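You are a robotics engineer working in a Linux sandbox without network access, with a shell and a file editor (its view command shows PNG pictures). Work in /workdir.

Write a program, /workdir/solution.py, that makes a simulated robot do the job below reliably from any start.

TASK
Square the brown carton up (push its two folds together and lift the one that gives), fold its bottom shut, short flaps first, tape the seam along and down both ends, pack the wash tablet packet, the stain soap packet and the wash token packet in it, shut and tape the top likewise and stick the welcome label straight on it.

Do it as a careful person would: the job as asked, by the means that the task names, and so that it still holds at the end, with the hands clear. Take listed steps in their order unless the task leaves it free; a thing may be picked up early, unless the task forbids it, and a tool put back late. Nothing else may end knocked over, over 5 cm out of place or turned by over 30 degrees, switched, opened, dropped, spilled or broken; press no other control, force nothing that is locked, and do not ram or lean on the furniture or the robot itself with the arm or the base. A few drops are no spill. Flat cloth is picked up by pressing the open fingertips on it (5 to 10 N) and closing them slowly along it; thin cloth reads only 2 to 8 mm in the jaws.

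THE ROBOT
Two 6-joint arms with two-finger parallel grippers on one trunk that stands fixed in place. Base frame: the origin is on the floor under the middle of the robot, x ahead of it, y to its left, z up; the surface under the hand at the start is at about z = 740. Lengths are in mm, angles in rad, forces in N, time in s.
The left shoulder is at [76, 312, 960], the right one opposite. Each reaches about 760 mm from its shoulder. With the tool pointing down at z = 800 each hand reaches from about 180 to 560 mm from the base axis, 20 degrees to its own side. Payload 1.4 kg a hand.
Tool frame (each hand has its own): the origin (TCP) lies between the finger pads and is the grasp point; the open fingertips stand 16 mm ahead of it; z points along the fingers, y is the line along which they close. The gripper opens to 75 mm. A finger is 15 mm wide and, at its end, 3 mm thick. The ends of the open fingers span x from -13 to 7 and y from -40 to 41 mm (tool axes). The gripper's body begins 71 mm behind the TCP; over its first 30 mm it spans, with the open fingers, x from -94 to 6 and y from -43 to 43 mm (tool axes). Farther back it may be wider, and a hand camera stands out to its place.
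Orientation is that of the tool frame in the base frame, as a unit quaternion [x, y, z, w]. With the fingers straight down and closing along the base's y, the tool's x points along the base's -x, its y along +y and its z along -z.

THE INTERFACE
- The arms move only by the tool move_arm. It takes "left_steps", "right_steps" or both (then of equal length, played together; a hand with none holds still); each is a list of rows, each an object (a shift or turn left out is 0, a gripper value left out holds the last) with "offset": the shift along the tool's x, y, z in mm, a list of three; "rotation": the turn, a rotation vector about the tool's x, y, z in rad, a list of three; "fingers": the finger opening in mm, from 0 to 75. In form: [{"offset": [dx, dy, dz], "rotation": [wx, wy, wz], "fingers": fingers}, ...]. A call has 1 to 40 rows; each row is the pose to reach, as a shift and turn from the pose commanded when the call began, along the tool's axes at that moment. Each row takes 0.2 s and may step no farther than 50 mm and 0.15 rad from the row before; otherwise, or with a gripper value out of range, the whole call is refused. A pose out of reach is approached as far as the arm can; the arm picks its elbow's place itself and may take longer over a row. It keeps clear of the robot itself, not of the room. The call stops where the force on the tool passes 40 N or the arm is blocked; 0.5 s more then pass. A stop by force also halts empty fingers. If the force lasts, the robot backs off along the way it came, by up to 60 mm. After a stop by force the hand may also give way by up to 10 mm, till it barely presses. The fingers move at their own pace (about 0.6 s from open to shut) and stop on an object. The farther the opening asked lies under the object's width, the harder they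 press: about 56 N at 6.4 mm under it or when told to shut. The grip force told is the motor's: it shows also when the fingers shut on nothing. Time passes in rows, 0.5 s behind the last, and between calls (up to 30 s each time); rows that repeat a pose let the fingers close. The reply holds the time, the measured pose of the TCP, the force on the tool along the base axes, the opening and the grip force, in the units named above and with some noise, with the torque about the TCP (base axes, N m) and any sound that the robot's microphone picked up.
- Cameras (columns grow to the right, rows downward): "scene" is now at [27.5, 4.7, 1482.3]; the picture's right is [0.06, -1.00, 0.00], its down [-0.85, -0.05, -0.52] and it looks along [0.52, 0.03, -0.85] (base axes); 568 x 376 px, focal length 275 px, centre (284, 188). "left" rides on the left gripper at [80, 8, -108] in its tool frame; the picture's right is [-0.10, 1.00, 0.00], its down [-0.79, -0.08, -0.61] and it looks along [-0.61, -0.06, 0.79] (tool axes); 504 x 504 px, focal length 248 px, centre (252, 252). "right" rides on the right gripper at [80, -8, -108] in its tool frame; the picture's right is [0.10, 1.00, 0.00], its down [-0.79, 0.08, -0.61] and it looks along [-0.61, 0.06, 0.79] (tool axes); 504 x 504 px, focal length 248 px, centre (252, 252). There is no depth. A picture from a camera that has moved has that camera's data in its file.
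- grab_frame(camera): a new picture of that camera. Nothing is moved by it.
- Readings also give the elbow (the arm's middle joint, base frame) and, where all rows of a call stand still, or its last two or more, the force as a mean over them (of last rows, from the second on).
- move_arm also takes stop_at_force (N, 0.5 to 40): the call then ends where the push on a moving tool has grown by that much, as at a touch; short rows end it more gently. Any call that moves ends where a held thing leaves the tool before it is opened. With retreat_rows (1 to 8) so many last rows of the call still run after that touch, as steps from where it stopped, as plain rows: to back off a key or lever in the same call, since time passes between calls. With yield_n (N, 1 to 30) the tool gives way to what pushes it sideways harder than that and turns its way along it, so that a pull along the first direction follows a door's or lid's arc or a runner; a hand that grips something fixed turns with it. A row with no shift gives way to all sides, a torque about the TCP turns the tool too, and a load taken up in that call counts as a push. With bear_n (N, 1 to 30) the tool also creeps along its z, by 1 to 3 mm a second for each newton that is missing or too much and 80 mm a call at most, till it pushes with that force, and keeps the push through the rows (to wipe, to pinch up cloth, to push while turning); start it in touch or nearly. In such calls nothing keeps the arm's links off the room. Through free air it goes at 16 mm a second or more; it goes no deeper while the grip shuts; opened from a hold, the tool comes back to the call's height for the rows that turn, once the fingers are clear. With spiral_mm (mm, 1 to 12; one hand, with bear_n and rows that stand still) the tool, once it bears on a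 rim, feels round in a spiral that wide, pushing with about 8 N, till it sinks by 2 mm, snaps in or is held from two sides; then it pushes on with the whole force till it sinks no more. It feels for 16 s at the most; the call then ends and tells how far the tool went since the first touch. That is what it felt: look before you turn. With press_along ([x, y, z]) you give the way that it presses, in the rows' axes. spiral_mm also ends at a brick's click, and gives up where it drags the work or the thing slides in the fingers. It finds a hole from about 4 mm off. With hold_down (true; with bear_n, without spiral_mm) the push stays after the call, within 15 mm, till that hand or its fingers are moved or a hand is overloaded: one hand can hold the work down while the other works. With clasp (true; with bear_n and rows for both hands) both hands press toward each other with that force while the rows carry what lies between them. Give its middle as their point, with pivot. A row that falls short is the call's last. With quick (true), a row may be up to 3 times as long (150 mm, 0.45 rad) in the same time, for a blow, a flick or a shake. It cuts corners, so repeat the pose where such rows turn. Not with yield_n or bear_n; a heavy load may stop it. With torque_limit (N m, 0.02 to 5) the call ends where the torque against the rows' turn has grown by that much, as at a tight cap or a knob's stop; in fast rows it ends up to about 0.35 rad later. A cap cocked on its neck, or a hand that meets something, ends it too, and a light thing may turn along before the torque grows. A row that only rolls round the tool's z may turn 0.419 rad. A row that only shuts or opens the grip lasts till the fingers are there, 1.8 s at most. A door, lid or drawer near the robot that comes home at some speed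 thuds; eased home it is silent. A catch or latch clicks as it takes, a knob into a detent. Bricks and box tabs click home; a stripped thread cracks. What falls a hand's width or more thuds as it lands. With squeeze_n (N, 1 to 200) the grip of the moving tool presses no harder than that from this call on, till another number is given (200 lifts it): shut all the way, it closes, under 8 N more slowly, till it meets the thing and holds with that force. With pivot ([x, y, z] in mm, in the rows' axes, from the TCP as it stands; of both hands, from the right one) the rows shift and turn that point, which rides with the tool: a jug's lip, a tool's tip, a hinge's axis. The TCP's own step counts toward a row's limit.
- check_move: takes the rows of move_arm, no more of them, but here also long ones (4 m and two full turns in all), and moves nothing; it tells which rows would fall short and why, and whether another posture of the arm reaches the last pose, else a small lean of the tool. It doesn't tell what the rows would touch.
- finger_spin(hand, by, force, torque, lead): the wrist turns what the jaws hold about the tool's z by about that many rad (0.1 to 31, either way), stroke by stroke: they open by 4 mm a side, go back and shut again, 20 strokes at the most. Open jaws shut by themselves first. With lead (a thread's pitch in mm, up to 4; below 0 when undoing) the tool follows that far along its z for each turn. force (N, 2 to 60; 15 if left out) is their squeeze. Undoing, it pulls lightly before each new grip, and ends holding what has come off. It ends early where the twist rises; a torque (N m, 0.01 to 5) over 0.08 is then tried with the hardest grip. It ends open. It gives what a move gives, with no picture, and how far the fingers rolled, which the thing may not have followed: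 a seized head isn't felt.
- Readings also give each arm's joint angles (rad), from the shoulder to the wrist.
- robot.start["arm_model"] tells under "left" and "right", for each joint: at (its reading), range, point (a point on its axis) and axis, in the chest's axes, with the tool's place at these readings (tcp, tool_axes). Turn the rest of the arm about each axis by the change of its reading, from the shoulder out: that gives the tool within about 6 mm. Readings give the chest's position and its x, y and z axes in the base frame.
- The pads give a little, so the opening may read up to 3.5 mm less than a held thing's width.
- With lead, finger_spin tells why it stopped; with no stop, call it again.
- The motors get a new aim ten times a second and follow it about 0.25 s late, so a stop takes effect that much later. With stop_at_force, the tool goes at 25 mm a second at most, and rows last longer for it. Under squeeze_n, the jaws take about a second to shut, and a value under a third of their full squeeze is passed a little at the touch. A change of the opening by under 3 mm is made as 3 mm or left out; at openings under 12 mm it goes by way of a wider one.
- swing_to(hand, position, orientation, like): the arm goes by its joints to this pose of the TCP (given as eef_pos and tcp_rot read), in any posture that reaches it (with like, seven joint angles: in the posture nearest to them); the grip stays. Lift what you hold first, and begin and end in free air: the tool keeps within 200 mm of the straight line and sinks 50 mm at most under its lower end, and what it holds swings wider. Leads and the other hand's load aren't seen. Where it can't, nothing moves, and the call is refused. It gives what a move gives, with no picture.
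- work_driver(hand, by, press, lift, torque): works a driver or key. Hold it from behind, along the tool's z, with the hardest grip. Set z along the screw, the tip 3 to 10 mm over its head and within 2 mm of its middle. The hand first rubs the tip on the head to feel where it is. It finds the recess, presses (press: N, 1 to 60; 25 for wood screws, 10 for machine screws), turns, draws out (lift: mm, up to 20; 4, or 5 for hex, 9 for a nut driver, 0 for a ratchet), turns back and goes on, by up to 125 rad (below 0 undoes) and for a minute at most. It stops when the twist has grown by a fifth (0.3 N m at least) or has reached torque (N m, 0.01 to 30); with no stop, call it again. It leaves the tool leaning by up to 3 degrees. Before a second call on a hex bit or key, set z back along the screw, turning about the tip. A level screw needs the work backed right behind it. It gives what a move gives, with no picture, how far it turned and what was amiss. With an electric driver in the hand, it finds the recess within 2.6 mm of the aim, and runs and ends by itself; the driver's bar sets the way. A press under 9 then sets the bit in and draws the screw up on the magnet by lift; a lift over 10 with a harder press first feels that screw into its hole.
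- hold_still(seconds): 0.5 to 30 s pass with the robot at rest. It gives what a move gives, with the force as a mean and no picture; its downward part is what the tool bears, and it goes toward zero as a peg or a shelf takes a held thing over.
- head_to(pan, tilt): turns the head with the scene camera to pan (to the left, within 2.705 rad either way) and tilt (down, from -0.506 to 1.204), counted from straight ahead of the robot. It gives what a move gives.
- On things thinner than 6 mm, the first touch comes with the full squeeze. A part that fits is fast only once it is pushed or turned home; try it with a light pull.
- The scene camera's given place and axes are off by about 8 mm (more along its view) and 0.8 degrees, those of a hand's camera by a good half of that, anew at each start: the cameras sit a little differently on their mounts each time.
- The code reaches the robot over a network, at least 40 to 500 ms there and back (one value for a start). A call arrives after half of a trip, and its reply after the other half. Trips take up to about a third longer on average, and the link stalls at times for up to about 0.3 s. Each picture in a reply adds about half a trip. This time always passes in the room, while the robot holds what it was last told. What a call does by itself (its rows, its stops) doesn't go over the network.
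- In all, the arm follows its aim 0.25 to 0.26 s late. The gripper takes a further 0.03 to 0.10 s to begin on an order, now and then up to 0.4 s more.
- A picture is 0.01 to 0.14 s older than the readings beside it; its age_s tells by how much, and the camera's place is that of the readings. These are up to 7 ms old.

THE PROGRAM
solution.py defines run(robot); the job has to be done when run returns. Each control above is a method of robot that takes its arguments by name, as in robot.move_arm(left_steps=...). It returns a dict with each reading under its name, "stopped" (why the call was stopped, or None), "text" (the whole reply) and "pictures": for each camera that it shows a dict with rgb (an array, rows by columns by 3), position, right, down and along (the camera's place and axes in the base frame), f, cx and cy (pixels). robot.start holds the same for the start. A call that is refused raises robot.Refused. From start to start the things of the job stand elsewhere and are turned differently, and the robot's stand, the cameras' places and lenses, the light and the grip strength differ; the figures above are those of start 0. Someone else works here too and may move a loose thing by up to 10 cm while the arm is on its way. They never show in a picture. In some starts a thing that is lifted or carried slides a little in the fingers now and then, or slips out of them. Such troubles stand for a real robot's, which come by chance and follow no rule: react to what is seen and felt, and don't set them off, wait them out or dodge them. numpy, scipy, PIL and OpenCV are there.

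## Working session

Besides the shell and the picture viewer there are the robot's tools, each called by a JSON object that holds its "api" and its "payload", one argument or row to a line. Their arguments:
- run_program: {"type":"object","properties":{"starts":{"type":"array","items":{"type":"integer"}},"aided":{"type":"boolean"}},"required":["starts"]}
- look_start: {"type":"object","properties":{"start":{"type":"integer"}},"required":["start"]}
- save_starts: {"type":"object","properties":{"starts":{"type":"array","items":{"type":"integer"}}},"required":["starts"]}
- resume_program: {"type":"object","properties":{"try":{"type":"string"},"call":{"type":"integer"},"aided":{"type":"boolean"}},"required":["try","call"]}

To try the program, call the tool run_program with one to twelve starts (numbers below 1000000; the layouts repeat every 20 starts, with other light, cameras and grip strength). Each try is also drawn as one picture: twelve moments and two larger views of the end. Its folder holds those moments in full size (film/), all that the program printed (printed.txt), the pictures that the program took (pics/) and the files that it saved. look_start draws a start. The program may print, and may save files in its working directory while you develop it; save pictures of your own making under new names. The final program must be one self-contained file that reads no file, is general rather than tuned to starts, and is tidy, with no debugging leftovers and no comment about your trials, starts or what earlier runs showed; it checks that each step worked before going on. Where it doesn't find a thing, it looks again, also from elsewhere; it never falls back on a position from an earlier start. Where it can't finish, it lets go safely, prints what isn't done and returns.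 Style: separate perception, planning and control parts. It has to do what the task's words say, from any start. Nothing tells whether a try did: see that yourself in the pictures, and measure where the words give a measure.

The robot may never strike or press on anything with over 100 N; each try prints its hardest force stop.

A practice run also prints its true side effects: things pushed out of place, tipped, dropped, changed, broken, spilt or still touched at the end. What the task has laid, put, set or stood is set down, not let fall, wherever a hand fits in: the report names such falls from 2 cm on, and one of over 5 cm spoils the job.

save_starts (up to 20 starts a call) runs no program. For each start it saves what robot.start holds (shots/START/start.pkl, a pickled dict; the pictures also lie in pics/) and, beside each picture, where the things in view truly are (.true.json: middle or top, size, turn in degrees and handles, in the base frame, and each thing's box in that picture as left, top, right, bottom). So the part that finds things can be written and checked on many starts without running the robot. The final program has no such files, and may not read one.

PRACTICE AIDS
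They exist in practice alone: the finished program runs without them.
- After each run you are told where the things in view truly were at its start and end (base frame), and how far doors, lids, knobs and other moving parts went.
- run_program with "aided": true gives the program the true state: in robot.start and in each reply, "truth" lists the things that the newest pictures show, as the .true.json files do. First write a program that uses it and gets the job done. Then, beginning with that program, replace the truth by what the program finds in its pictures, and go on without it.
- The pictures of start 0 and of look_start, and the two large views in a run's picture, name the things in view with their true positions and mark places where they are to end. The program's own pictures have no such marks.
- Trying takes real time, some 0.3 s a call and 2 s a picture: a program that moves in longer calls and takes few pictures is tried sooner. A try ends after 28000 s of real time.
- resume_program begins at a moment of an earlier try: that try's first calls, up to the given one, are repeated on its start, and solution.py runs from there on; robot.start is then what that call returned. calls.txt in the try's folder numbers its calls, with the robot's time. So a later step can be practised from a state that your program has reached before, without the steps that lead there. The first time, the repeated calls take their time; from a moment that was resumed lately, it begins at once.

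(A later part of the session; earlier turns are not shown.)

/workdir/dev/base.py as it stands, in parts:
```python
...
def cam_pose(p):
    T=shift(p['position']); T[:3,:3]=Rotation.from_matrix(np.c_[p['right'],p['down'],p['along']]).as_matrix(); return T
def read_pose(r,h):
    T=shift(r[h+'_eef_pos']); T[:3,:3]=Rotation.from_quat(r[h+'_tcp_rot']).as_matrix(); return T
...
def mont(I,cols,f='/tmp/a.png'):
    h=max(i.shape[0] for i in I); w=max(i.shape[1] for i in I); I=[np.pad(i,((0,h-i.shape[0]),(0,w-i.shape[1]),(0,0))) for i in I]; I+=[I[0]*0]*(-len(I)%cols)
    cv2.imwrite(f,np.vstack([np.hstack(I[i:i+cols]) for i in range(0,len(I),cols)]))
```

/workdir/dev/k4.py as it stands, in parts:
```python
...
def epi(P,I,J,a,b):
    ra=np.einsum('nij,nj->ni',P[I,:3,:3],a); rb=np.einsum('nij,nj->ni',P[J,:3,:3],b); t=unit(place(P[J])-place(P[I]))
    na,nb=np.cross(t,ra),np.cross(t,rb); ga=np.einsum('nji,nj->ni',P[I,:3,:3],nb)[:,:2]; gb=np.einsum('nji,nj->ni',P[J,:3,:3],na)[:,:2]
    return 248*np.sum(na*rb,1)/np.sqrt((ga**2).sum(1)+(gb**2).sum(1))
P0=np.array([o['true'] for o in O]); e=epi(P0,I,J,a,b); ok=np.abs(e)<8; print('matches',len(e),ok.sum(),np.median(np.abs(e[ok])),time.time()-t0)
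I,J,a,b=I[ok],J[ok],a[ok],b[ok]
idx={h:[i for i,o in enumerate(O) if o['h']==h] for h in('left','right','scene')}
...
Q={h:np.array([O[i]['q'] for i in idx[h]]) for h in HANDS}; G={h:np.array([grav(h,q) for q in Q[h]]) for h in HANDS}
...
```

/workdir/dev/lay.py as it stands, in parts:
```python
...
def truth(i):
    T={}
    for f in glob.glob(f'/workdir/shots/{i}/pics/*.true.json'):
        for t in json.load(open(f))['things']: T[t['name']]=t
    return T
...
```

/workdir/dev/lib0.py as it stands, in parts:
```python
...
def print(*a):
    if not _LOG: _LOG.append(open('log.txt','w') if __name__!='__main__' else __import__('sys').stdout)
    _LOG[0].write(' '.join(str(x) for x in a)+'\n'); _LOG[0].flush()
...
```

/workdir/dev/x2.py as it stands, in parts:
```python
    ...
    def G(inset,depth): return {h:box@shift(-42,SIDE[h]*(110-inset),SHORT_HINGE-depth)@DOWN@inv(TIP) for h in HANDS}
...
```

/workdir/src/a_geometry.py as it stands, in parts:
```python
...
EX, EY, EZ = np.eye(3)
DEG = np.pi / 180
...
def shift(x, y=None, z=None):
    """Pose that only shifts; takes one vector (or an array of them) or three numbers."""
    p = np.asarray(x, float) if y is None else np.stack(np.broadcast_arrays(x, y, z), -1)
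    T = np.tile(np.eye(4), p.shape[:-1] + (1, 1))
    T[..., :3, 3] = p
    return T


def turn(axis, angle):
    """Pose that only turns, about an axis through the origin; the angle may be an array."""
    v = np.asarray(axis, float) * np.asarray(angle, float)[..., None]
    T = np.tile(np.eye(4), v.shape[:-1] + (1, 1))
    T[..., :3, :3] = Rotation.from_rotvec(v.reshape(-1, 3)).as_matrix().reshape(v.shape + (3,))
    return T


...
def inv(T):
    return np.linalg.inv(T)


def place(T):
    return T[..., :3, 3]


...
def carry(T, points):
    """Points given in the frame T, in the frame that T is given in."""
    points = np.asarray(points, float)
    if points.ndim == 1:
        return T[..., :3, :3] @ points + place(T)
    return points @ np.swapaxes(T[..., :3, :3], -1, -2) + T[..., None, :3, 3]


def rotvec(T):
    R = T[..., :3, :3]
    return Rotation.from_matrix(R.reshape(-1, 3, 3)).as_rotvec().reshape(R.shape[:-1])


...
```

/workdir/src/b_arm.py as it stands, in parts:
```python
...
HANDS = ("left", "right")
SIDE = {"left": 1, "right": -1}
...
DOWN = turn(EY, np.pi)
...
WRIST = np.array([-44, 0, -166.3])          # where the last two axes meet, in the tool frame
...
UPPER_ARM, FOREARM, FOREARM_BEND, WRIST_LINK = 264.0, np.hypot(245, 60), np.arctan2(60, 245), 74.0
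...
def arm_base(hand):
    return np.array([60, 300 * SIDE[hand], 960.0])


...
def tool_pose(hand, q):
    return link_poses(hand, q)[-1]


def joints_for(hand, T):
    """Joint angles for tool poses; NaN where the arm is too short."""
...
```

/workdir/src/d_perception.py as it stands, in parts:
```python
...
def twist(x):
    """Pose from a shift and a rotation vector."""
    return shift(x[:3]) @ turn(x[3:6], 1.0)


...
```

```bash
cd /workdir/dev; python3 - <<'E'
s=open('k4.py').read()
s=s[:s.index("mods={")]+'''
from scipy import sparse
N=len(O); cam=np.array([['left','right','scene'].index(o['h']) for o in O])
def und(a,k,c):
    r2=(a[:,:2]**2).sum(1,keepdims=True); return np.c_[a[:,:2]*(1+k[c,0:1]+k[c,1:2]*r2)+k[c,2:4],a[:,2]]
def res(Pi,Pj,k):
    n=np.arange(len(I)); return epi(np.r_[Pi[I],Pj[J]],n,n+len(I),und(a,k,cam[I]),und(b,k,cam[J]))
def solve(poses,x,sig,lens):
    k=np.zeros((3,4))
    for sc in(3,2,1,1,.5,.5,.4,.4,.4,.4,.4,.4,.4,.4):
        P=poses(x); e=res(P,P,k); A=np.zeros((len(I),N,6))
        for c,h in enumerate([.01]*3+[1e-5]*3):
            Pd=P@twist(h*np.eye(6)[c]); A[np.arange(len(I)),I,c]=(res(Pd,P,k)-e)/h; A[np.arange(len(I)),J,c]=(res(P,Pd,k)-e)/h
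        B=np.array([(lambda E:np.c_[place(E),rotvec(E)].ravel())(inv(P)@poses(x+1e-3*d))/1e-3 for d in np.diag(sig)]).T
        K=np.array([(res(P,P,k+1e-3*lens*d.reshape(3,4))-e)/1e-3 for d in np.eye(12)]).T
        Jx=np.c_[sparse.csr_matrix(A.reshape(len(I),-1))@B,K]; w=1/(1+(e/sc)**2)/sc**2/4
        H=Jx.T*w@Jx+np.eye(Jx.shape[1]); d=-np.linalg.solve(H,Jx.T@(w*e)+np.r_[x/sig,(k/(lens+1e-12)).ravel()]); x=x+d[:-12]*sig; k=k+d[-12:].reshape(3,4)*lens
    P=poses(x); e=res(P,P,k); return x,k,P,'cost %.0f med %.3f'%(np.log1p((e/.4)**2).sum(),np.median(np.abs(e)))
sigf=np.tile([5,5,5,.01,.01,.01],N)
free=lambda x:P0@shift(x.reshape(-1,6)[:,:3])@turn(x.reshape(-1,6)[:,3:],1.)
for lens in(np.zeros(4),np.array([.02,.05,.02,.02])):
    x,k,PF,s=solve(free,np.zeros(6*N),sigf,lens); print('free',s,(k*100).round(1).tolist())
mods={'off':(0,lambda h,x:0),'flex':(6,lambda h,x:x*G[h]*[1,.2,.2,1,1,1]),'scale':(6,lambda h,x:x*(Q[h]-[.5,0,1.5,0,1.57,0])),'sin':(12,lambda h,x:x[:6]*np.sin(Q[h])+x[6:]*np.cos(Q[h]))}
for n,(k,m) in mods.items():
    def poses(x):
        P=np.zeros_like(P0); P[idx['scene']]=np.array([O[i]['C'] for i in idx['scene']])@twist(x[:6]*[1000,1000,1000,1,1,1])
        for h,y in zip(HANDS,x[6:].reshape(2,-1)): P[idx[h]]=tool_pose(h,Q[h]+y[6:12]+m(h,y[12:]))@O[idx[h][0]]['M']@twist(y[:6]*[1000,1000,1000,1,1,1])
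        return P
    sig=np.r_[[.008]*3,[.014]*3,np.tile(np.r_[[.004]*3,[.008]*3,[.1]*(6+k)],2)]; x=np.zeros(len(sig))
    for h,y in zip(HANDS,x[6:].reshape(2,-1)): y[6:12]=np.median([joints_for(h,O[i]['true']@inv(O[i]['M']))-O[i]['q'] for i in idx[h]],0)
    x,kk,P,s=solve(poses,x,sig,lens); E=P@inv(P0); c=np.array([450,0,760.]); d=carry(E,c)-c
    print(n,s,(kk*100).round(1).tolist(),'scene',x[:3]*1000,x[3:6]/DEG,'shift',*[np.median(d[idx[h]],0) for h in idx])
    for y in x[6:].reshape(2,-1): print('    M',y[:3]*1000,y[3:6]/DEG,*(y[6:].reshape(-1,6)/DEG))
'''
open('k5.py','w').write(s)
E
python3 k5.py 3; python3 k5.py 8
```

```text
feat 646.5 2.2680368423461914
matches 12517 8923 0.5073378952079635 3.2445406913757324
{('left', 'left'): 1868, ('left', 'right'): 2115, ('left', 'scene'): 1073, ('right', 'right'): 2207, ('right', 'scene'): 1140, ('scene', 'scene'): 520}
free cost 7814 med 0.234 [[0.0, 0.0, 0.0, 0.0], [0.0, 0.0, 0.0, 0.0], [0.0, 0.0, 0.0, 0.0]]
free cost 7769 med 0.235 [[-0.6, -0.3, 0.1, -0.1], [-0.6, -0.1, 0.0, -0.1], [-0.5, -0.4, 0.2, -0.1]]
off cost 11705 med 0.483 [[-0.7, -0.2, 0.0, -0.2], [-0.4, -0.5, -0.1, -0.6], [-4.6, -1.4, -0.4, 1.4]] scene [ -0.1  11.3 -31.1] [ 1.  -0.9 -0.4] shift [-13.2   6.1   3.1] [-11.7   2.9   0.7] [-15.5   0.5  32.7]
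    M [ 0.3  1.1 -3.9] [-0.5 -0.2 -0.1] [-0.3  0.8  0.2  3.1  0.9 -6.6]
    M [-1.1 -0.4 -1.9] [-0.2  0.1  0.1] [ 1.6  0.1  0.4  1.1  2.1 -1.5]
flex cost 11102 med 0.431 [[-1.3, -0.2, 0.0, -0.3], [-0.7, -0.7, -0.1, -0.6], [-4.9, -1.3, -0.4, 1.0]] scene [  0.6  14.  -34.8] [ 0.9 -0.8 -0.3] shift [-14.8   5.4   6.5] [-13.5   1.2   3.4] [-20.   -1.2  34.3]
    M [ 0.2  0.7 -4.5] [-0.5 -0.1 -0. ] [-0.1 -0.1  1.6  2.9  0.9 -6.7] [ 0.   0.3 -1.2  0.8  0.2  2.1]
    M [-1.  -0.2 -3.3] [-0.2  0.1  0.1] [ 1.5 -0.9 -0.4  1.3  2.1 -1.5] [0.  0.3 0.9 0.1 0.  1. ]
scale cost 10813 med 0.419 [[-1.2, -0.1, 0.0, -0.3], [-0.7, -0.3, 0.1, -0.7], [-3.8, -0.9, -0.1, 0.8]] scene [ -0.2  10.1 -28.2] [ 0.9 -1.  -0.4] shift [-11.4   5.5  10.1] [-9.1  2.   6.3] [-14.2   2.7  30.2]
    M [ 0.5  0.5 -6.7] [-0.8 -0.2 -0.1] [-0.3  1.1 -1.3  4.   1.  -6.7] [-0.4  0.2  0.3 -0.   0.2 -0. ]
    M [-1.1 -0.2 -5.3] [-0.5  0.   0. ] [ 1.4  0.5 -0.9  1.6  2.1 -1.7] [-0.4  0.5  0.4  0.1  0.4  0. ]
sin cost 10490 med 0.395 [[-0.8, 0.2, 0.2, -0.2], [-0.7, -0.3, 0.0, -0.6], [-3.5, -0.8, -0.0, 0.7]] scene [ -0.1   9.6 -25.3] [ 0.8 -1.  -0.4] shift [-10.2   4.5   8.3] [-8.1  1.6  5.3] [-12.8   2.3  27.6]
    M [-0.2 -0.3 -5.9] [-0.9 -0.1 -0. ] [-0.2  2.4 -3.4  5.3  0.7 -6.6] [-0.6 -0.1  1.5 -0.8  0.2 -0. ] [ 0.1 -0.6 -0.6 -0.7 -0.3 -0.3]
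    M [-1.1 -0.6 -4.3] [-0.3 -0.   0. ] [ 1.8 -0.2 -0.3  0.9  2.8 -1.7] [-0.7  0.7 -0.6  0.6 -0.9  0.1] [-0.3  0.7 -0.4  0.5 -0.2  0. ]
feat 838.4166666666666 2.325545310974121
matches 15086 10257 0.46331577905926413 4.321882963180542
{('left', 'left'): 2500, ('left', 'right'): 2666, ('left', 'scene'): 943, ('right', 'right'): 2732, ('right', 'scene'): 909, ('scene', 'scene'): 507}
free cost 8831 med 0.248 [[0.0, 0.0, 0.0, 0.0], [0.0, 0.0, 0.0, 0.0], [0.0, 0.0, 0.0, 0.0]]
free cost 8774 med 0.248 [[-0.6, -0.2, -0.1, -0.2], [-0.6, -0.2, 0.0, -0.2], [-1.0, -0.4, -0.2, -0.0]]
off cost 12472 med 0.450 [[0.1, 0.2, -0.2, -0.3], [-0.1, 0.0, -0.2, -0.5], [-2.4, -0.6, -0.3, 0.6]] scene [ -2.7  -4.5 -15.3] [-0.5 -0.5 -1. ] shift [-6.1 14.   4.4] [-6.  13.8  5.1] [-7.1 11.2 16.1]
    M [ 3.  -5.5 -8.7] [-0.2 -0.2 -0.2] [-1.   0.4  0.1  3.3  2.5 -0.1]
    M [1.  0.3 4.5] [-0.3  0.  -0. ] [ 1.6  0.  -0.2 -0.5 -0.5  0.6]
flex cost 11490 med 0.385 [[-0.8, -0.0, -0.1, -0.4], [-0.8, -0.1, -0.2, -0.2], [-3.2, -0.8, -0.6, 0.5]] scene [  0.1  -2.9 -23.8] [-0.6 -0.3 -0.8] shift [-10.2  11.7   8.6] [-10.2  10.    7.2] [-13.1   5.1  21.8]
    M [  2.7  -4.6 -12. ] [-0.2 -0.2 -0.2] [-0.6 -0.   1.3  3.3  2.4  0. ] [ 0.   0.2 -1.1  0.5 -0.3  3.1]
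    M [1.4 1.1 1.9] [-0.1 -0.  -0.1] [ 1.5 -1.3 -1.  -0.2 -0.5  0.6] [0.  0.4 1.1 0.1 0.4 2.8]
scale cost 11445 med 0.387 [[-0.7, 0.1, -0.2, -0.5], [-1.0, -0.0, -0.1, -0.4], [-2.8, -0.7, -0.3, 0.1]] scene [ -1.2  -4.7 -22.4] [-0.7 -0.4 -0.8] shift [-8.6 11.7 11.8] [-8.8 10.6 11.2] [-12.9   8.   20.7]
    M [  2.9  -4.1 -12.3] [-0.4 -0.1 -0.2] [-0.6  0.2 -0.4  4.3  2.5  0.1] [-0.4 -0.1 -0.3 -0.4  0.3  0. ]
    M [0.9 1.8 0.2] [-0.3 -0.1 -0.1] [ 1.5 -0.5 -0.3  0.3 -0.5  0.5] [-0.3  0.4 -0.1 -0.2  0.1  0. ]
sin cost 10929 med 0.353 [[-0.7, 0.0, -0.2, -0.5], [-0.7, -0.1, -0.1, -0.4], [-2.4, -0.7, -0.4, 0.2]] scene [ -1.2  -5.9 -18.9] [-0.7 -0.4 -0.8] shift [-8.  11.8 11.9] [-7.9 11.5 11. ] [-10.7   8.5  18.2]
    M [  2.9  -4.1 -13.8] [-0.5 -0.1 -0.2] [ 0.   0.7 -1.3  5.4  2.7  0.2] [-0.9 -0.   0.6 -1.3 -0.3  0.1] [-0.3 -0.1 -0.  -0.9 -0.2 -0.1]
    M [1.2 2.4 1.2] [-0.3 -0.1 -0.1] [ 2.   0.9 -0.8  0.  -0.1  0.4] [-0.6 -0.2  0.3 -0.1 -0.5  0. ] [-0.3 -1.3  0.3  0.5  0.   0.1]
```

```bash
cd /workdir/dev; python3 - <<'E'
s=open('k5.py').read()
s=s[:s.index("for lens in(")]+'''
lens=np.array([.01,0,0,0]); D0=pickle.load(open(f'k/{st}.pkl','rb'))
LAG={h:np.array([joints_for(h,O[i]['aim'])-O[i]['q'] for i in idx[h]]) for h in HANDS}
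def fk(h,q,g):
    s=SIDE[h]; q=q.T; g=g.reshape(6,6)*[1000,1000,1000,1,1,1]
    return shift(arm_base(h))@twist(g[0])@turn(EZ,-s*q[0])@twist(g[1])@shift(20,0,0)@turn(EY,q[1])@twist(g[2])@shift(0,0,UPPER_ARM)@turn(EY,q[2]-np.pi/2)@twist(g[3])@shift(245,0,60)@turn(EY,q[3]-np.pi/2)@twist(g[4])@shift(0,0,-WRIST_LINK)@turn(EX,s*(q[4]-np.pi/2))@twist(g[5])@turn(EZ,s*q[5])@DOWN@shift(-WRIST)
terms={'flex':(6,lambda h,x:x*G[h]*[1,.2,.2,1,1,1]),'play':(6,lambda h,x:.3*x*np.tanh(G[h]/.05)),'scale':(6,lambda h,x:x*(Q[h]-[.5,0,1.5,0,1.57,0])),
  'lag':(6,lambda h,x:x*LAG[h]/DEG*.3),'sin2':(12,lambda h,x:.2*x[:6]*np.sin(2*Q[h])+.2*x[6:]*np.cos(2*Q[h]))}
for names in eval(sys.argv[2]):
    names=names.split(); tt=[terms[n] for n in names if n in terms]; k=sum(t[0] for t in tt); gm=np.zeros((6,6))
    if 'base' in names: gm[0]=1
    if 'len' in names: gm[:,:3]=1
    if 'geo' in names: gm[:]=1
    gi=np.flatnonzero(gm)
    def poses(x):
        P=np.zeros_like(P0); P[idx['scene']]=np.array([O[i]['C'] for i in idx['scene']])@twist(x[:6]*[1000,1000,1000,1,1,1])
        for h,y in zip(HANDS,x[6:].reshape(2,-1)):
            q=Q[h]+y[6:12]; o=12
            for n,m in tt: q=q+m(h,y[o:o+n]); o+=n
            g=np.zeros(36); g[gi]=y[o:]
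            P[idx[h]]=fk(h,q,g)@O[idx[h][0]]['M']@twist(y[:6]*[1000,1000,1000,1,1,1])
        return P
    sig=np.r_[[.008]*3,[.014]*3,np.tile(np.r_[[.004]*3,[.008]*3,[.1]*(6+k),[.005]*len(gi)],2)]; x=np.zeros(len(sig))
    for h,y in zip(HANDS,x[6:].reshape(2,-1)): y[6:12]=np.median([joints_for(h,O[i]['true']@inv(O[i]['M']))-O[i]['q'] for i in idx[h]],0)
    x,kk,P,s=solve(poses,x,sig,lens); E=P@inv(P0); c=np.array([450,0,760.]); d=carry(E,c)-c
    print(names,s,(kk[:,0]*100).round(1).tolist(),'scene',x[:3]*1000,x[3:6]/DEG,'shift',*[np.median(d[idx[h]],0) for h in idx])
    if len(sys.argv)>3:
      for y in x[6:].reshape(2,-1): print('    M',y[:3]*1000,y[3:6]/DEG,*(y[6:12+k].reshape(-1,6)/DEG),y[12+k:]*1000)
'''
open('k6.py','w').write(s)
E
for s in 3 8; do python3 k6.py $s "['play','lag','base','len','geo','sin2','geo flex','geo flex play lag scale sin2']" | tail -n +4 > /tmp/o$s & done; wait; cat /tmp/o3 /tmp/o8
```

```text
['play'] cost 11784 med 0.480 [-0.5, -0.2, -3.6] scene [  0.6  20.  -17.9] [ 0.7 -1.1 -0.4] shift [-13.6   5.1   1.9] [-11.7   2.5  -1.7] [-19.1   2.   15.4]
['lag'] cost 11243 med 0.447 [-0.3, 0.0, -3.1] scene [  0.4  19.8 -15.1] [ 0.8 -1.1 -0.5] shift [-12.1   5.9   2.2] [-10.2   2.7  -2.2] [-16.9   3.3  13.4]
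['base'] cost 10670 med 0.422 [0.0, 0.2, -0.2] scene [0.3 4.4 4.2] [ 0.4 -0.8 -0. ] shift [1.  0.6 0.9] [ 1.8 -0.1 -1.7] [ 0.1 -0.5  1.6]
['len'] cost 9977 med 0.373 [-0.6, -0.2, -0.8] scene [ 0.6  4.3 -0. ] [ 0.3 -0.7  0.1] shift [-3.2 -0.7  6. ] [-2.1  0.6  2.8] [-2.5 -1.6  4.9]
['geo'] cost 9004 med 0.318 [-0.4, -0.2, -0.4] scene [0.3 4.9 2. ] [ 0.4 -0.8 -0. ] shift [-1.8  0.2  4.6] [-1.   1.   1.6] [-1.  -0.4  3.4]
['sin2'] cost 10800 med 0.418 [-0.5, -0.6, -2.6] scene [  0.9  12.  -15.6] [ 0.6 -1.  -0.3] shift [-9.3  3.9  7.5] [-7.9  0.6  3.4] [-13.    1.2  16.5]
['geo', 'flex'] cost 8745 med 0.297 [-0.5, -0.3, -0.6] scene [0.3 5.2 0.6] [ 0.4 -0.8 -0. ] shift [-1.8  0.3  4.2] [-1.   0.6  0.9] [-1.8 -0.6  4.6]
['geo', 'flex', 'play', 'lag', 'scale', 'sin2'] cost 7973 med 0.248 [-0.2, -0.1, -0.4] scene [0.3 4.9 2.6] [ 0.4 -0.8 -0. ] shift [0.5 0.7 1.6] [ 1.   0.3 -0.8] [-0.7 -0.3  2.9]
['play'] cost 12147 med 0.429 [-0.2, -0.3, -1.9] scene [ -3.5  -3.5 -10.4] [-0.8 -0.6 -0.9] shift [-7.8 12.9  5.7] [-6.9 12.3  4.9] [-9.  12.9  9.6]
['lag'] cost 11612 med 0.397 [0.1, 0.1, -1.8] scene [-5.  -2.3 -9.6] [-0.7 -0.6 -1. ] shift [-6.3 14.8  4.9] [-5.3 14.6  3.2] [-8.2 14.8  8.9]
['base'] cost 11807 med 0.402 [0.2, 0.2, -0.1] scene [-3.3 -9.1  0.7] [-0.9  0.1 -0. ] shift [-0.2  3.3  3.5] [-0.4  3.5  3.4] [-0.2  3.4  2.5]
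['len'] cost 11038 med 0.349 [-0.3, -0.5, -0.9] scene [-3.5 -7.4 -4.9] [-0.9  0.2  0.1] shift [-5.6  1.9  8.7] [-6.3  4.   7.8] [-4.3  2.6  6.5]
['geo'] cost 10048 med 0.309 [-0.4, -0.5, -0.7] scene [-3.9 -6.9 -3.4] [-0.8  0.2 -0. ] shift [-4.1  3.   6.1] [-4.6  3.8  6.4] [-3.3  3.5  5.3]
['sin2'] cost 11083 med 0.357 [-0.2, -0.6, -1.6] scene [-3.5 -4.3 -9.5] [-0.7 -0.5 -0.9] shift [-7.3 11.2  9.6] [-7.5 10.8  9.8] [-7.2 11.9  9.8]
['geo', 'flex'] cost 9818 med 0.300 [-0.5, -0.6, -0.9] scene [-4.  -6.3 -4.7] [-0.8  0.2 -0. ] shift [-4.5  3.5  5.9] [-5.4  4.4  6.2] [-4.3  3.4  6.1]
['geo', 'flex', 'play', 'lag', 'scale', 'sin2'] cost 9073 med 0.259 [-0.3, -0.4, -0.7] scene [-3.5 -7.4 -3. ] [-0.9  0.2  0.1] shift [-4.   2.5  5.6] [-4.5  3.1  5.8] [-3.4  2.6  4.8]
```

```bash
cd /workdir/dev; sed -i 's/lens=np.array(\[.01,0,0,0\])/lens=np.array([.0001,0,0,0])/; s/,y\[12+k:\]\*1000)/,"\\n       ",*(y[12+k:].reshape(-1,6)*1000).round().astype(int))/' k6.py; for s in 3 8 12; do python3 k6.py $s "['geo flex lag']" v | tail -n +4 > /tmp/o$s & done; wait; cat /tmp/o3 /tmp/o8 /tmp/o12; python3 -c "
import pickle
for s in (3,8):
  d=pickle.load(open(f'/workdir/shots/{s}/start.pkl','rb')); print(d['arm_model']['left'],d['chest position'],d['chest axes'])"
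```

```text
['geo', 'flex', 'lag'] cost 8522 med 0.285 [-0.0, -0.0, -0.0] scene [0.4 4.3 5.8] [ 0.4 -0.8 -0. ] shift [-0.   0.2  1.9] [ 0.6  0.5 -0.6] [ 0.7 -0.5  0.2]
    M [0.2 1.1 0.4] [-0.3 -0.1 -0. ] [ 0.3  0.1  0.2  3.1  0.9 -6.4] [0.  0.2 0.2 0.3 0.5 0.8] [-1.  -0.  -0.  -0.2 -0.4 -1.1] 
        [ 15  -5   0   6 -13   0] [-3  0  0 -1  0  0] [0 0 1 3 0 2] [ 1  0  1  0  0 -2] [ 0  0 -2  0  0  1] [ 0 -1  1  0  0  0]
    M [-0.7 -1.5  0. ] [-0.   0.1  0.1] [ 0.5  0.5 -0.6  0.9  2.1 -1.8] [0.  0.2 0.7 0.3 0.9 2.2] [-0.2 -0.3 -0.3 -0.3  0.3 -0.2] 
        [  4   8   0   1 -15   0] [-2 -1  0 -7  0  0] [ 0 -1  1 -1  0  0] [ 1 -1  0  6  0  0] [ 0 -1  0  0  0 -3] [ 0  1 -1  0  2  0]
['geo', 'flex', 'lag'] cost 9549 med 0.283 [-0.0, -0.0, -0.0] scene [-3.6 -8.1  2.6] [-0.9  0.2  0. ] shift [-2.3  3.1  4.4] [-2.4  3.9  4.1] [-0.3  3.2  0.2]
    M [ 2.9 -5.4 -6.8] [-0.  -0.2 -0.3] [ 0.5 -0.7  1.3  3.4  2.3  0.1] [ 0.   0.2 -1.   0.6 -0.3  0.7] [-0.4 -0.5 -0.2 -0.1 -0.3 -0.8] 
        [16 -4 -1  8 -1  0] [-2  0 -1 -2  0  0] [ 0  0 -1  4  0  3] [-1  0  0  0  0  0] [ 0  0 -1  0  0  0] [ 0 -1  3  0  0  0]
    M [0.7 1.2 3.7] [-0.1 -0.  -0. ] [ 0.2  0.5 -0.9 -0.7 -0.8  0.7] [0.  0.1 0.7 0.2 0.9 4.5] [-1.2 -0.3 -0.4 -0.4  0.1 -0. ] 
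        [ -4   3   1  -4 -10   0] [-1  0  1 -2  0  0] [ 0  0  1 -3  0 -1] [-2  0  0  2  0  0] [-1  0 -1  0  0 -2] [-1 -1 -3  0 -1  0]
['geo', 'flex', 'lag'] cost 8560 med 0.336 [-0.0, -0.0, -0.0] scene [ 6.9  4.7 13.3] [-0.6 -0.7  0.1] shift [-0.2  1.3  7.4] [0.4 1.2 4. ] [0.8 1.2 3.6]
    M [ 0.4  2.3 -2.3] [-0.   0.4  0.2] [-0.2 -0.3 -0.6  3.9  0.3  1.7] [-0.   0.3  0.7  0.2  0.6  7.1] [-0.9 -0.2 -0.4 -0.6  0.2 -0.8] 
        [ 16  -4   0   3 -13   0] [-1  1 -1  4  0  0] [ 0  1 -2  9  0  7] [-1  1  1  0  0 -7] [1 1 2 0 0 4] [1 0 5 0 1 0]
    M [-1.8  0.4  3.3] [-0.3 -0.1  0. ] [ 0.5  0.2 -0.3 -1.9  0.9 -0.9] [-0.   0.1 -0.7  0.2  0.5  0.9] [-0.7 -0.2 -0.2  0.   0.2  0.2] 
        [-11   1   0   2  -3   0] [-2  0  0  4  0  0] [ 0  0  3 -6  0 -4] [ 2  0  0 -5  0  1] [-1  0  1  0  0  1] [-1 -1 -4  0  1  0]
{'at': [-0.91892, 0.39357, 0.0, 1.45054, 1.28927, 1.58633, -0.91647], 'range': [[-2.58309, 3.01942], [-1.53589, 2.05949], [0.0, 0.0], [0.03491, 3.05433], [-1.53589, 1.53589], [0.03491, 3.10669], [-2.05949, 2.05949]], 'point': [[60.0, 300.0, -40.9], [72.2, 315.9, 0.0], [72.2, 315.9, 0.0], [133.6, 396.4, 243.8], [286.5, 596.8, 235.5], [310.8, 628.7, 161.8], [286.6, 597.8, 126.2]], 'axis': [[0.0, 0.0, -1.0], [-0.7949, 0.6067, 0.0], [0.0, 0.0, 0.0], [-0.7949, 0.6067, 0.0], [-0.7949, 0.6067, 0.0], [0.6067, 0.7949, 0.0082], [0.0073, -0.0159, 0.9998]], 'slides': [False, False, False, False, False, False, False], 'tcp': [241.7, 599.8, -4.5], 'tool_axes': [[-1.0, -0.0025, 0.0073], [-0.0023, 0.9999, 0.0159], [-0.0073, 0.0159, -0.9998]]} [-0.0, -0.1, 960.2] [[1.0, 0.0, 0.0], [0.0, 1.0, 0.0], [0.0, 0.0, 1.0]]
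{'at': [-0.01606, 0.2721, 0.0, 1.616, 1.24774, 1.56696, -0.02374], 'range': [[-2.58309, 3.01942], [-1.53589, 2.05949], [0.0, 0.0], [0.03491, 3.05433], [-1.53589, 1.53589], [0.03491, 3.10669], [-2.05949, 2.05949]], 'point': [[60.0, 300.0, -40.9], [80.0, 300.3, 0.0], [80.0, 300.3, 0.0], [150.9, 301.4, 254.3], [402.4, 305.5, 234.9], [442.3, 306.1, 161.1], [403.0, 305.4, 125.6]], 'axis': [[0.0, 0.0, -1.0], [-0.016, 0.9999, 0.0], [0.0, 0.0, 0.0], [-0.016, 0.9999, 0.0], [-0.016, 0.9999, 0.0], [0.9999, 0.016, 0.0058], [-0.0059, 0.0037, 1.0]], 'slides': [False, False, False, False, False, False, False], 'tcp': [359.8, 305.2, -5.7], 'tool_axes': [[-1.0, 0.0077, -0.0059], [0.0077, 1.0, -0.0037], [0.0059, -0.0037, -1.0]]} [0.1, 0.1, 959.9] [[1.0, 0.0, 0.0], [0.0, 1.0, 0.0], [0.0, 0.0, 1.0]]
```

```bash
cd /workdir/dev; cat > k7.py <<'E'
exec(open('/workdir/dev/base.py').read())
np.set_printoptions(precision=2)
I=[]
for h in HANDS:
  A=[];B=[]
  for st in range(20):
    s=pickle.load(open(f'/workdir/shots/{st}/start.pkl','rb')); q=np.delete(s[h+'_joint angles'],2); P=tool_pose(h,q)
    E=inv(P)@read_pose(s,h); M=inv(P)@cam_pose(s['pictures'][h]); A.append(np.r_[place(E),rotvec(E)/DEG]); B.append(np.r_[place(M),rotvec(M)/DEG])
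    if h=='left' and st<12: I.append(cv2.resize(s['pictures'][h]['rgb'][215:275,160:350,::-1],None,fx=2.5,fy=2.5,interpolation=cv2.INTER_CUBIC))
  print(h,np.mean(A,0),np.std(A,0),np.mean(B,0),np.std(B,0),s['pictures'][h]['f'],q, s[h+'_eef_pos'])
print([pickle.load(open(f'/workdir/shots/{st}/start.pkl','rb'))['pictures']['left']['f'] for st in range(20)])
for st in range(6):
    s=pickle.load(open(f'/workdir/shots/{st}/start.pkl','rb')); pan,tilt=s['head pan, tilt']; C=cam_pose(s['pictures']['scene']); M=inv(turn(EZ,pan)@turn(EY,tilt))@shift(0,0,-1500)@C; print(pan,tilt,place(C),rotvec(M)/DEG)
D=pickle.load(open(f'/workdir/runs/054_start3/data.pkl','rb'))
for d in D[-3:]: print(place(cam_pose(d['pic'])))
mont(I,3)
E
python3 k7.py
```

```text
left [ 0.02  0.03  0.1   0.   -0.02 -0.01] [0.24 0.21 0.26 0.06 0.08 0.07] [  79.62    7.99 -106.87  -28.46  -31.36   91.75] [1.21 1.14 0.49 0.07 0.11 0.07] 248.2 [ 0.09 -0.01  1.73  1.42  1.58  0.09] [283.6, 276.4, 1007.7]
right [ 0.05  0.01  0.01 -0.   -0.   -0.03] [0.21 0.17 0.28 0.06 0.06 0.07] [  79.71   -7.72 -107.73  -30.58  -27.72   81.1 ] [1.08 0.9  0.19 0.09 0.09 0.07] 248.2 [0.88 0.53 1.26 1.35 1.57 0.88] [272.7, 13.8, 953.9]
[248.2, 248.2, 248.2, 248.2, 248.2, 248.2, 248.2, 248.2, 248.2, 248.2, 248.2, 248.2, 248.2, 248.2, 248.2, 248.2, 248.2, 248.2, 248.2, 248.2]
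0.063 1.023 [  27.5    4.7 1482.3] [-69.29  69.24 -69.3 ]
0.045 1.065 [  24.5    3.3 1479.3] [-69.3   69.19 -69.33]
0.246 1.025 [  25.3   17.9 1482.1] [-69.24  69.28 -69.29]
0.19 1.114 [  19.6   12.7 1475.8] [-69.34  69.24 -69.3 ]
-0.017 1.08 [  23.3   -1.2 1478.1] [-69.3   69.35 -69.25]
0.093 1.052 [  25.2    6.6 1480.1] [-69.25  69.35 -69.25]
[  21.9   -0.1 1476.8]
[  20.1  -36.1 1483.9]
[  25.9   39.3 1491.7]
```

View /tmp/a.png

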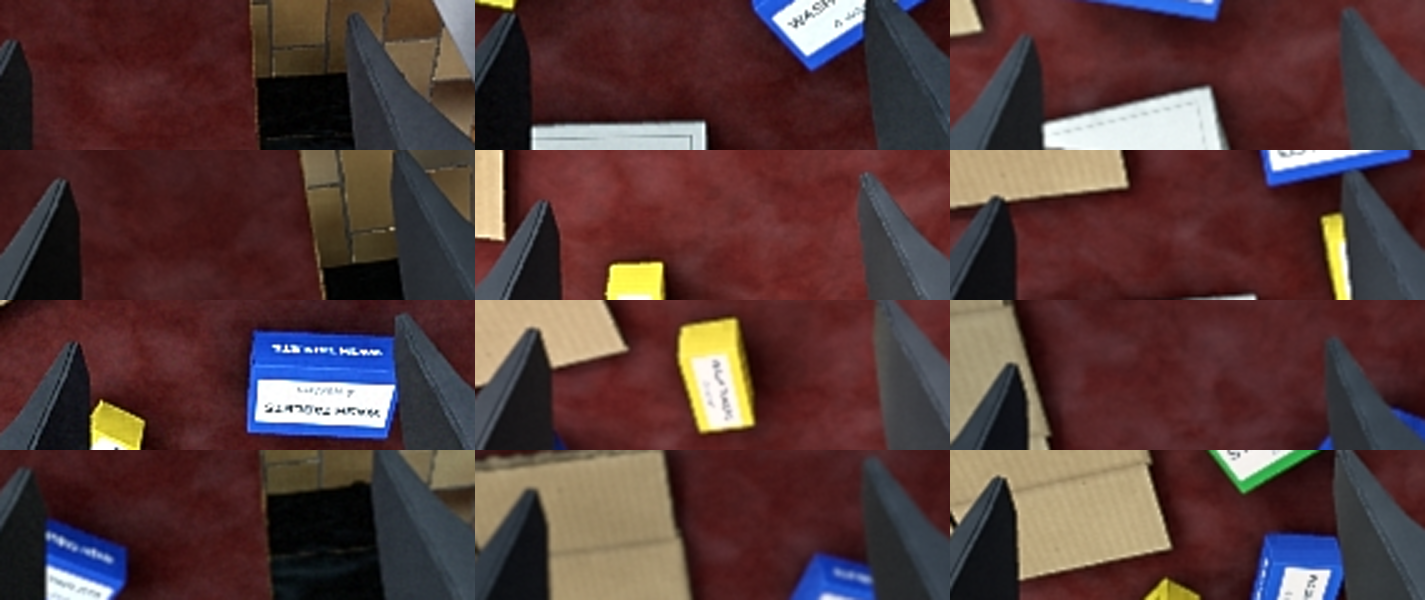

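```bash
cd /workdir/dev; ls -l --time-style=full-iso ../runs/054*/{log.txt,data.pkl,film.png} | cut -c30-; ls -l --time-style=full-iso ../solution.py | cut -c30-; cat > k8.py <<'E'
exec(open('/workdir/dev/base.py').read())
from lay import truth
np.set_printoptions(precision=2)
I=[]
for st in range(20):
    t=truth(st); g=lambda n:('%4d %4d %4d'%(*t[n]['centre'][:2],t[n]['yaw']) if n in t else ' '*14)
    print('%2d'%st,'|'.join(g(n) for n in('brown carton','wash tablet packet','stain soap packet','wash token packet','welcome label','red tape gun','leaflet')))
    s=pickle.load(open(f'/workdir/shots/{st}/start.pkl','rb')); p=s['pictures']['scene']
    hsv=cv2.cvtColor(cv2.GaussianBlur(p['rgb'],(0,0),.7),cv2.COLOR_RGB2HSV_FULL).reshape(-1,3)
    H=np.histogram2d((hsv[:,0].astype(int)+40)%256,hsv[:,1],bins=128,range=[[0,256]]*2)[0]; I.append(np.log1p(H))
im=np.mean(I,0); cv2.imwrite('/tmp/b.png',cv2.resize((im/im.max()*400).clip(0,255).astype('u1').T,None,fx=6,fy=4,interpolation=0))
E
python3 k8.py; python3 lay.py
```

```text
4629 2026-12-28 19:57:30.683794934 +0000 ../runs/054_start12/data.pkl
6383 1970-01-01 00:00:00.000000000 +0000 ../runs/054_start12/film.png
4741 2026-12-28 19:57:27.086892645 +0000 ../runs/054_start12/log.txt
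4117 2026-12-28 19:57:23.315794665 +0000 ../runs/054_start3/data.pkl
4606 1970-01-01 00:00:00.000000000 +0000 ../runs/054_start3/film.png
4705 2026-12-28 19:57:19.561508454 +0000 ../runs/054_start3/log.txt
1961 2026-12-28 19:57:34.843795086 +0000 ../runs/054_start8/data.pkl
4459 1970-01-01 00:00:00.000000000 +0000 ../runs/054_start8/film.png
4699 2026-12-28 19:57:31.194120761 +0000 ../runs/054_start8/log.txt
0 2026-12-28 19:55:07.449243348 +0000 ../solution.py
 0  422  -38    7| 613  256 -152| 381  224  -80| 487  267  -64| 566 -255  -84|              |              
 1  287   55  -76| 471  342  126| 250  331  -26| 440  140   70| 464 -340  -85|              | 664   40  -94
 2  334  103  -88| 406  318   73| 351  425 -156| 246  266  -65| 516 -228  -92|              | 645  157  -80
 3  343  122  -92| 589  393   78| 597  152 -116| 431  313 -158| 426 -238  -89| 397 -412  -12|              
 4  322  -10 -108| 298  231  -72| 359  350   21| 541  126   -7| 517 -298 -104|              | 711   16  -89
 5  345   70  -90| 429  314  -83| 321  269  101| 545  335    8| 440 -285  -90|              | 684   50  -90
 6  282   65  -63| 458  297  -94| 273  295 -131| 517  146  -36| 402 -262 -114|              |              
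 7  390    8  -74| 590   48  -78| 366  242  -95| 494  202   11| 596 -309 -103|              |              
 8  476   97  -90| 575  414  -31| 348  355   94| 683  122  -36| 590 -235  -90|              |              
 9  343   38  -77| 454  390   51| 581  218  -74| 429  257  173| 575 -240 -100|              |              
10               | 522  213 -114| 630  168   88| 678   66   59| 590 -385  -90|              |              
11  404    8  -83| 559  221  -11| 412  208  120| 583  114  -42| 376 -319  -84|              |              
12  425  180 -101| 461  400  -92| 345  424  143| 207  299  116| 547 -224  -82|              | 676  176 -105
13               | 501  210  169| 384  290   44| 620   72  -12| 617 -336  -84|              |              
14  347  -61  -85| 373  198  111| 559  298 -155| 264  206  177| 557 -359  -92|              | 708   -3  -86
15  445  -30  -90| 623  130  -13| 616  258  124| 633   38  -83| 540 -385  -90|              |              
16  388   18  -75| 428  343  -33| 345  197  173| 576  198  -89| 452 -306  -97|              |              
17  419  190  -68| 661  489  -91| 718  378   92| 619  268  148| 607 -177  -66|              |              
18  416   54  -64| 472  404   29| 348  387  -90| 355  242   94| 584 -263  -73|              |              
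19  286  103  -73| 508  314  -95| 339  452  150| 400  327   -4| 490 -211 -100|              | 684  102  -88
```

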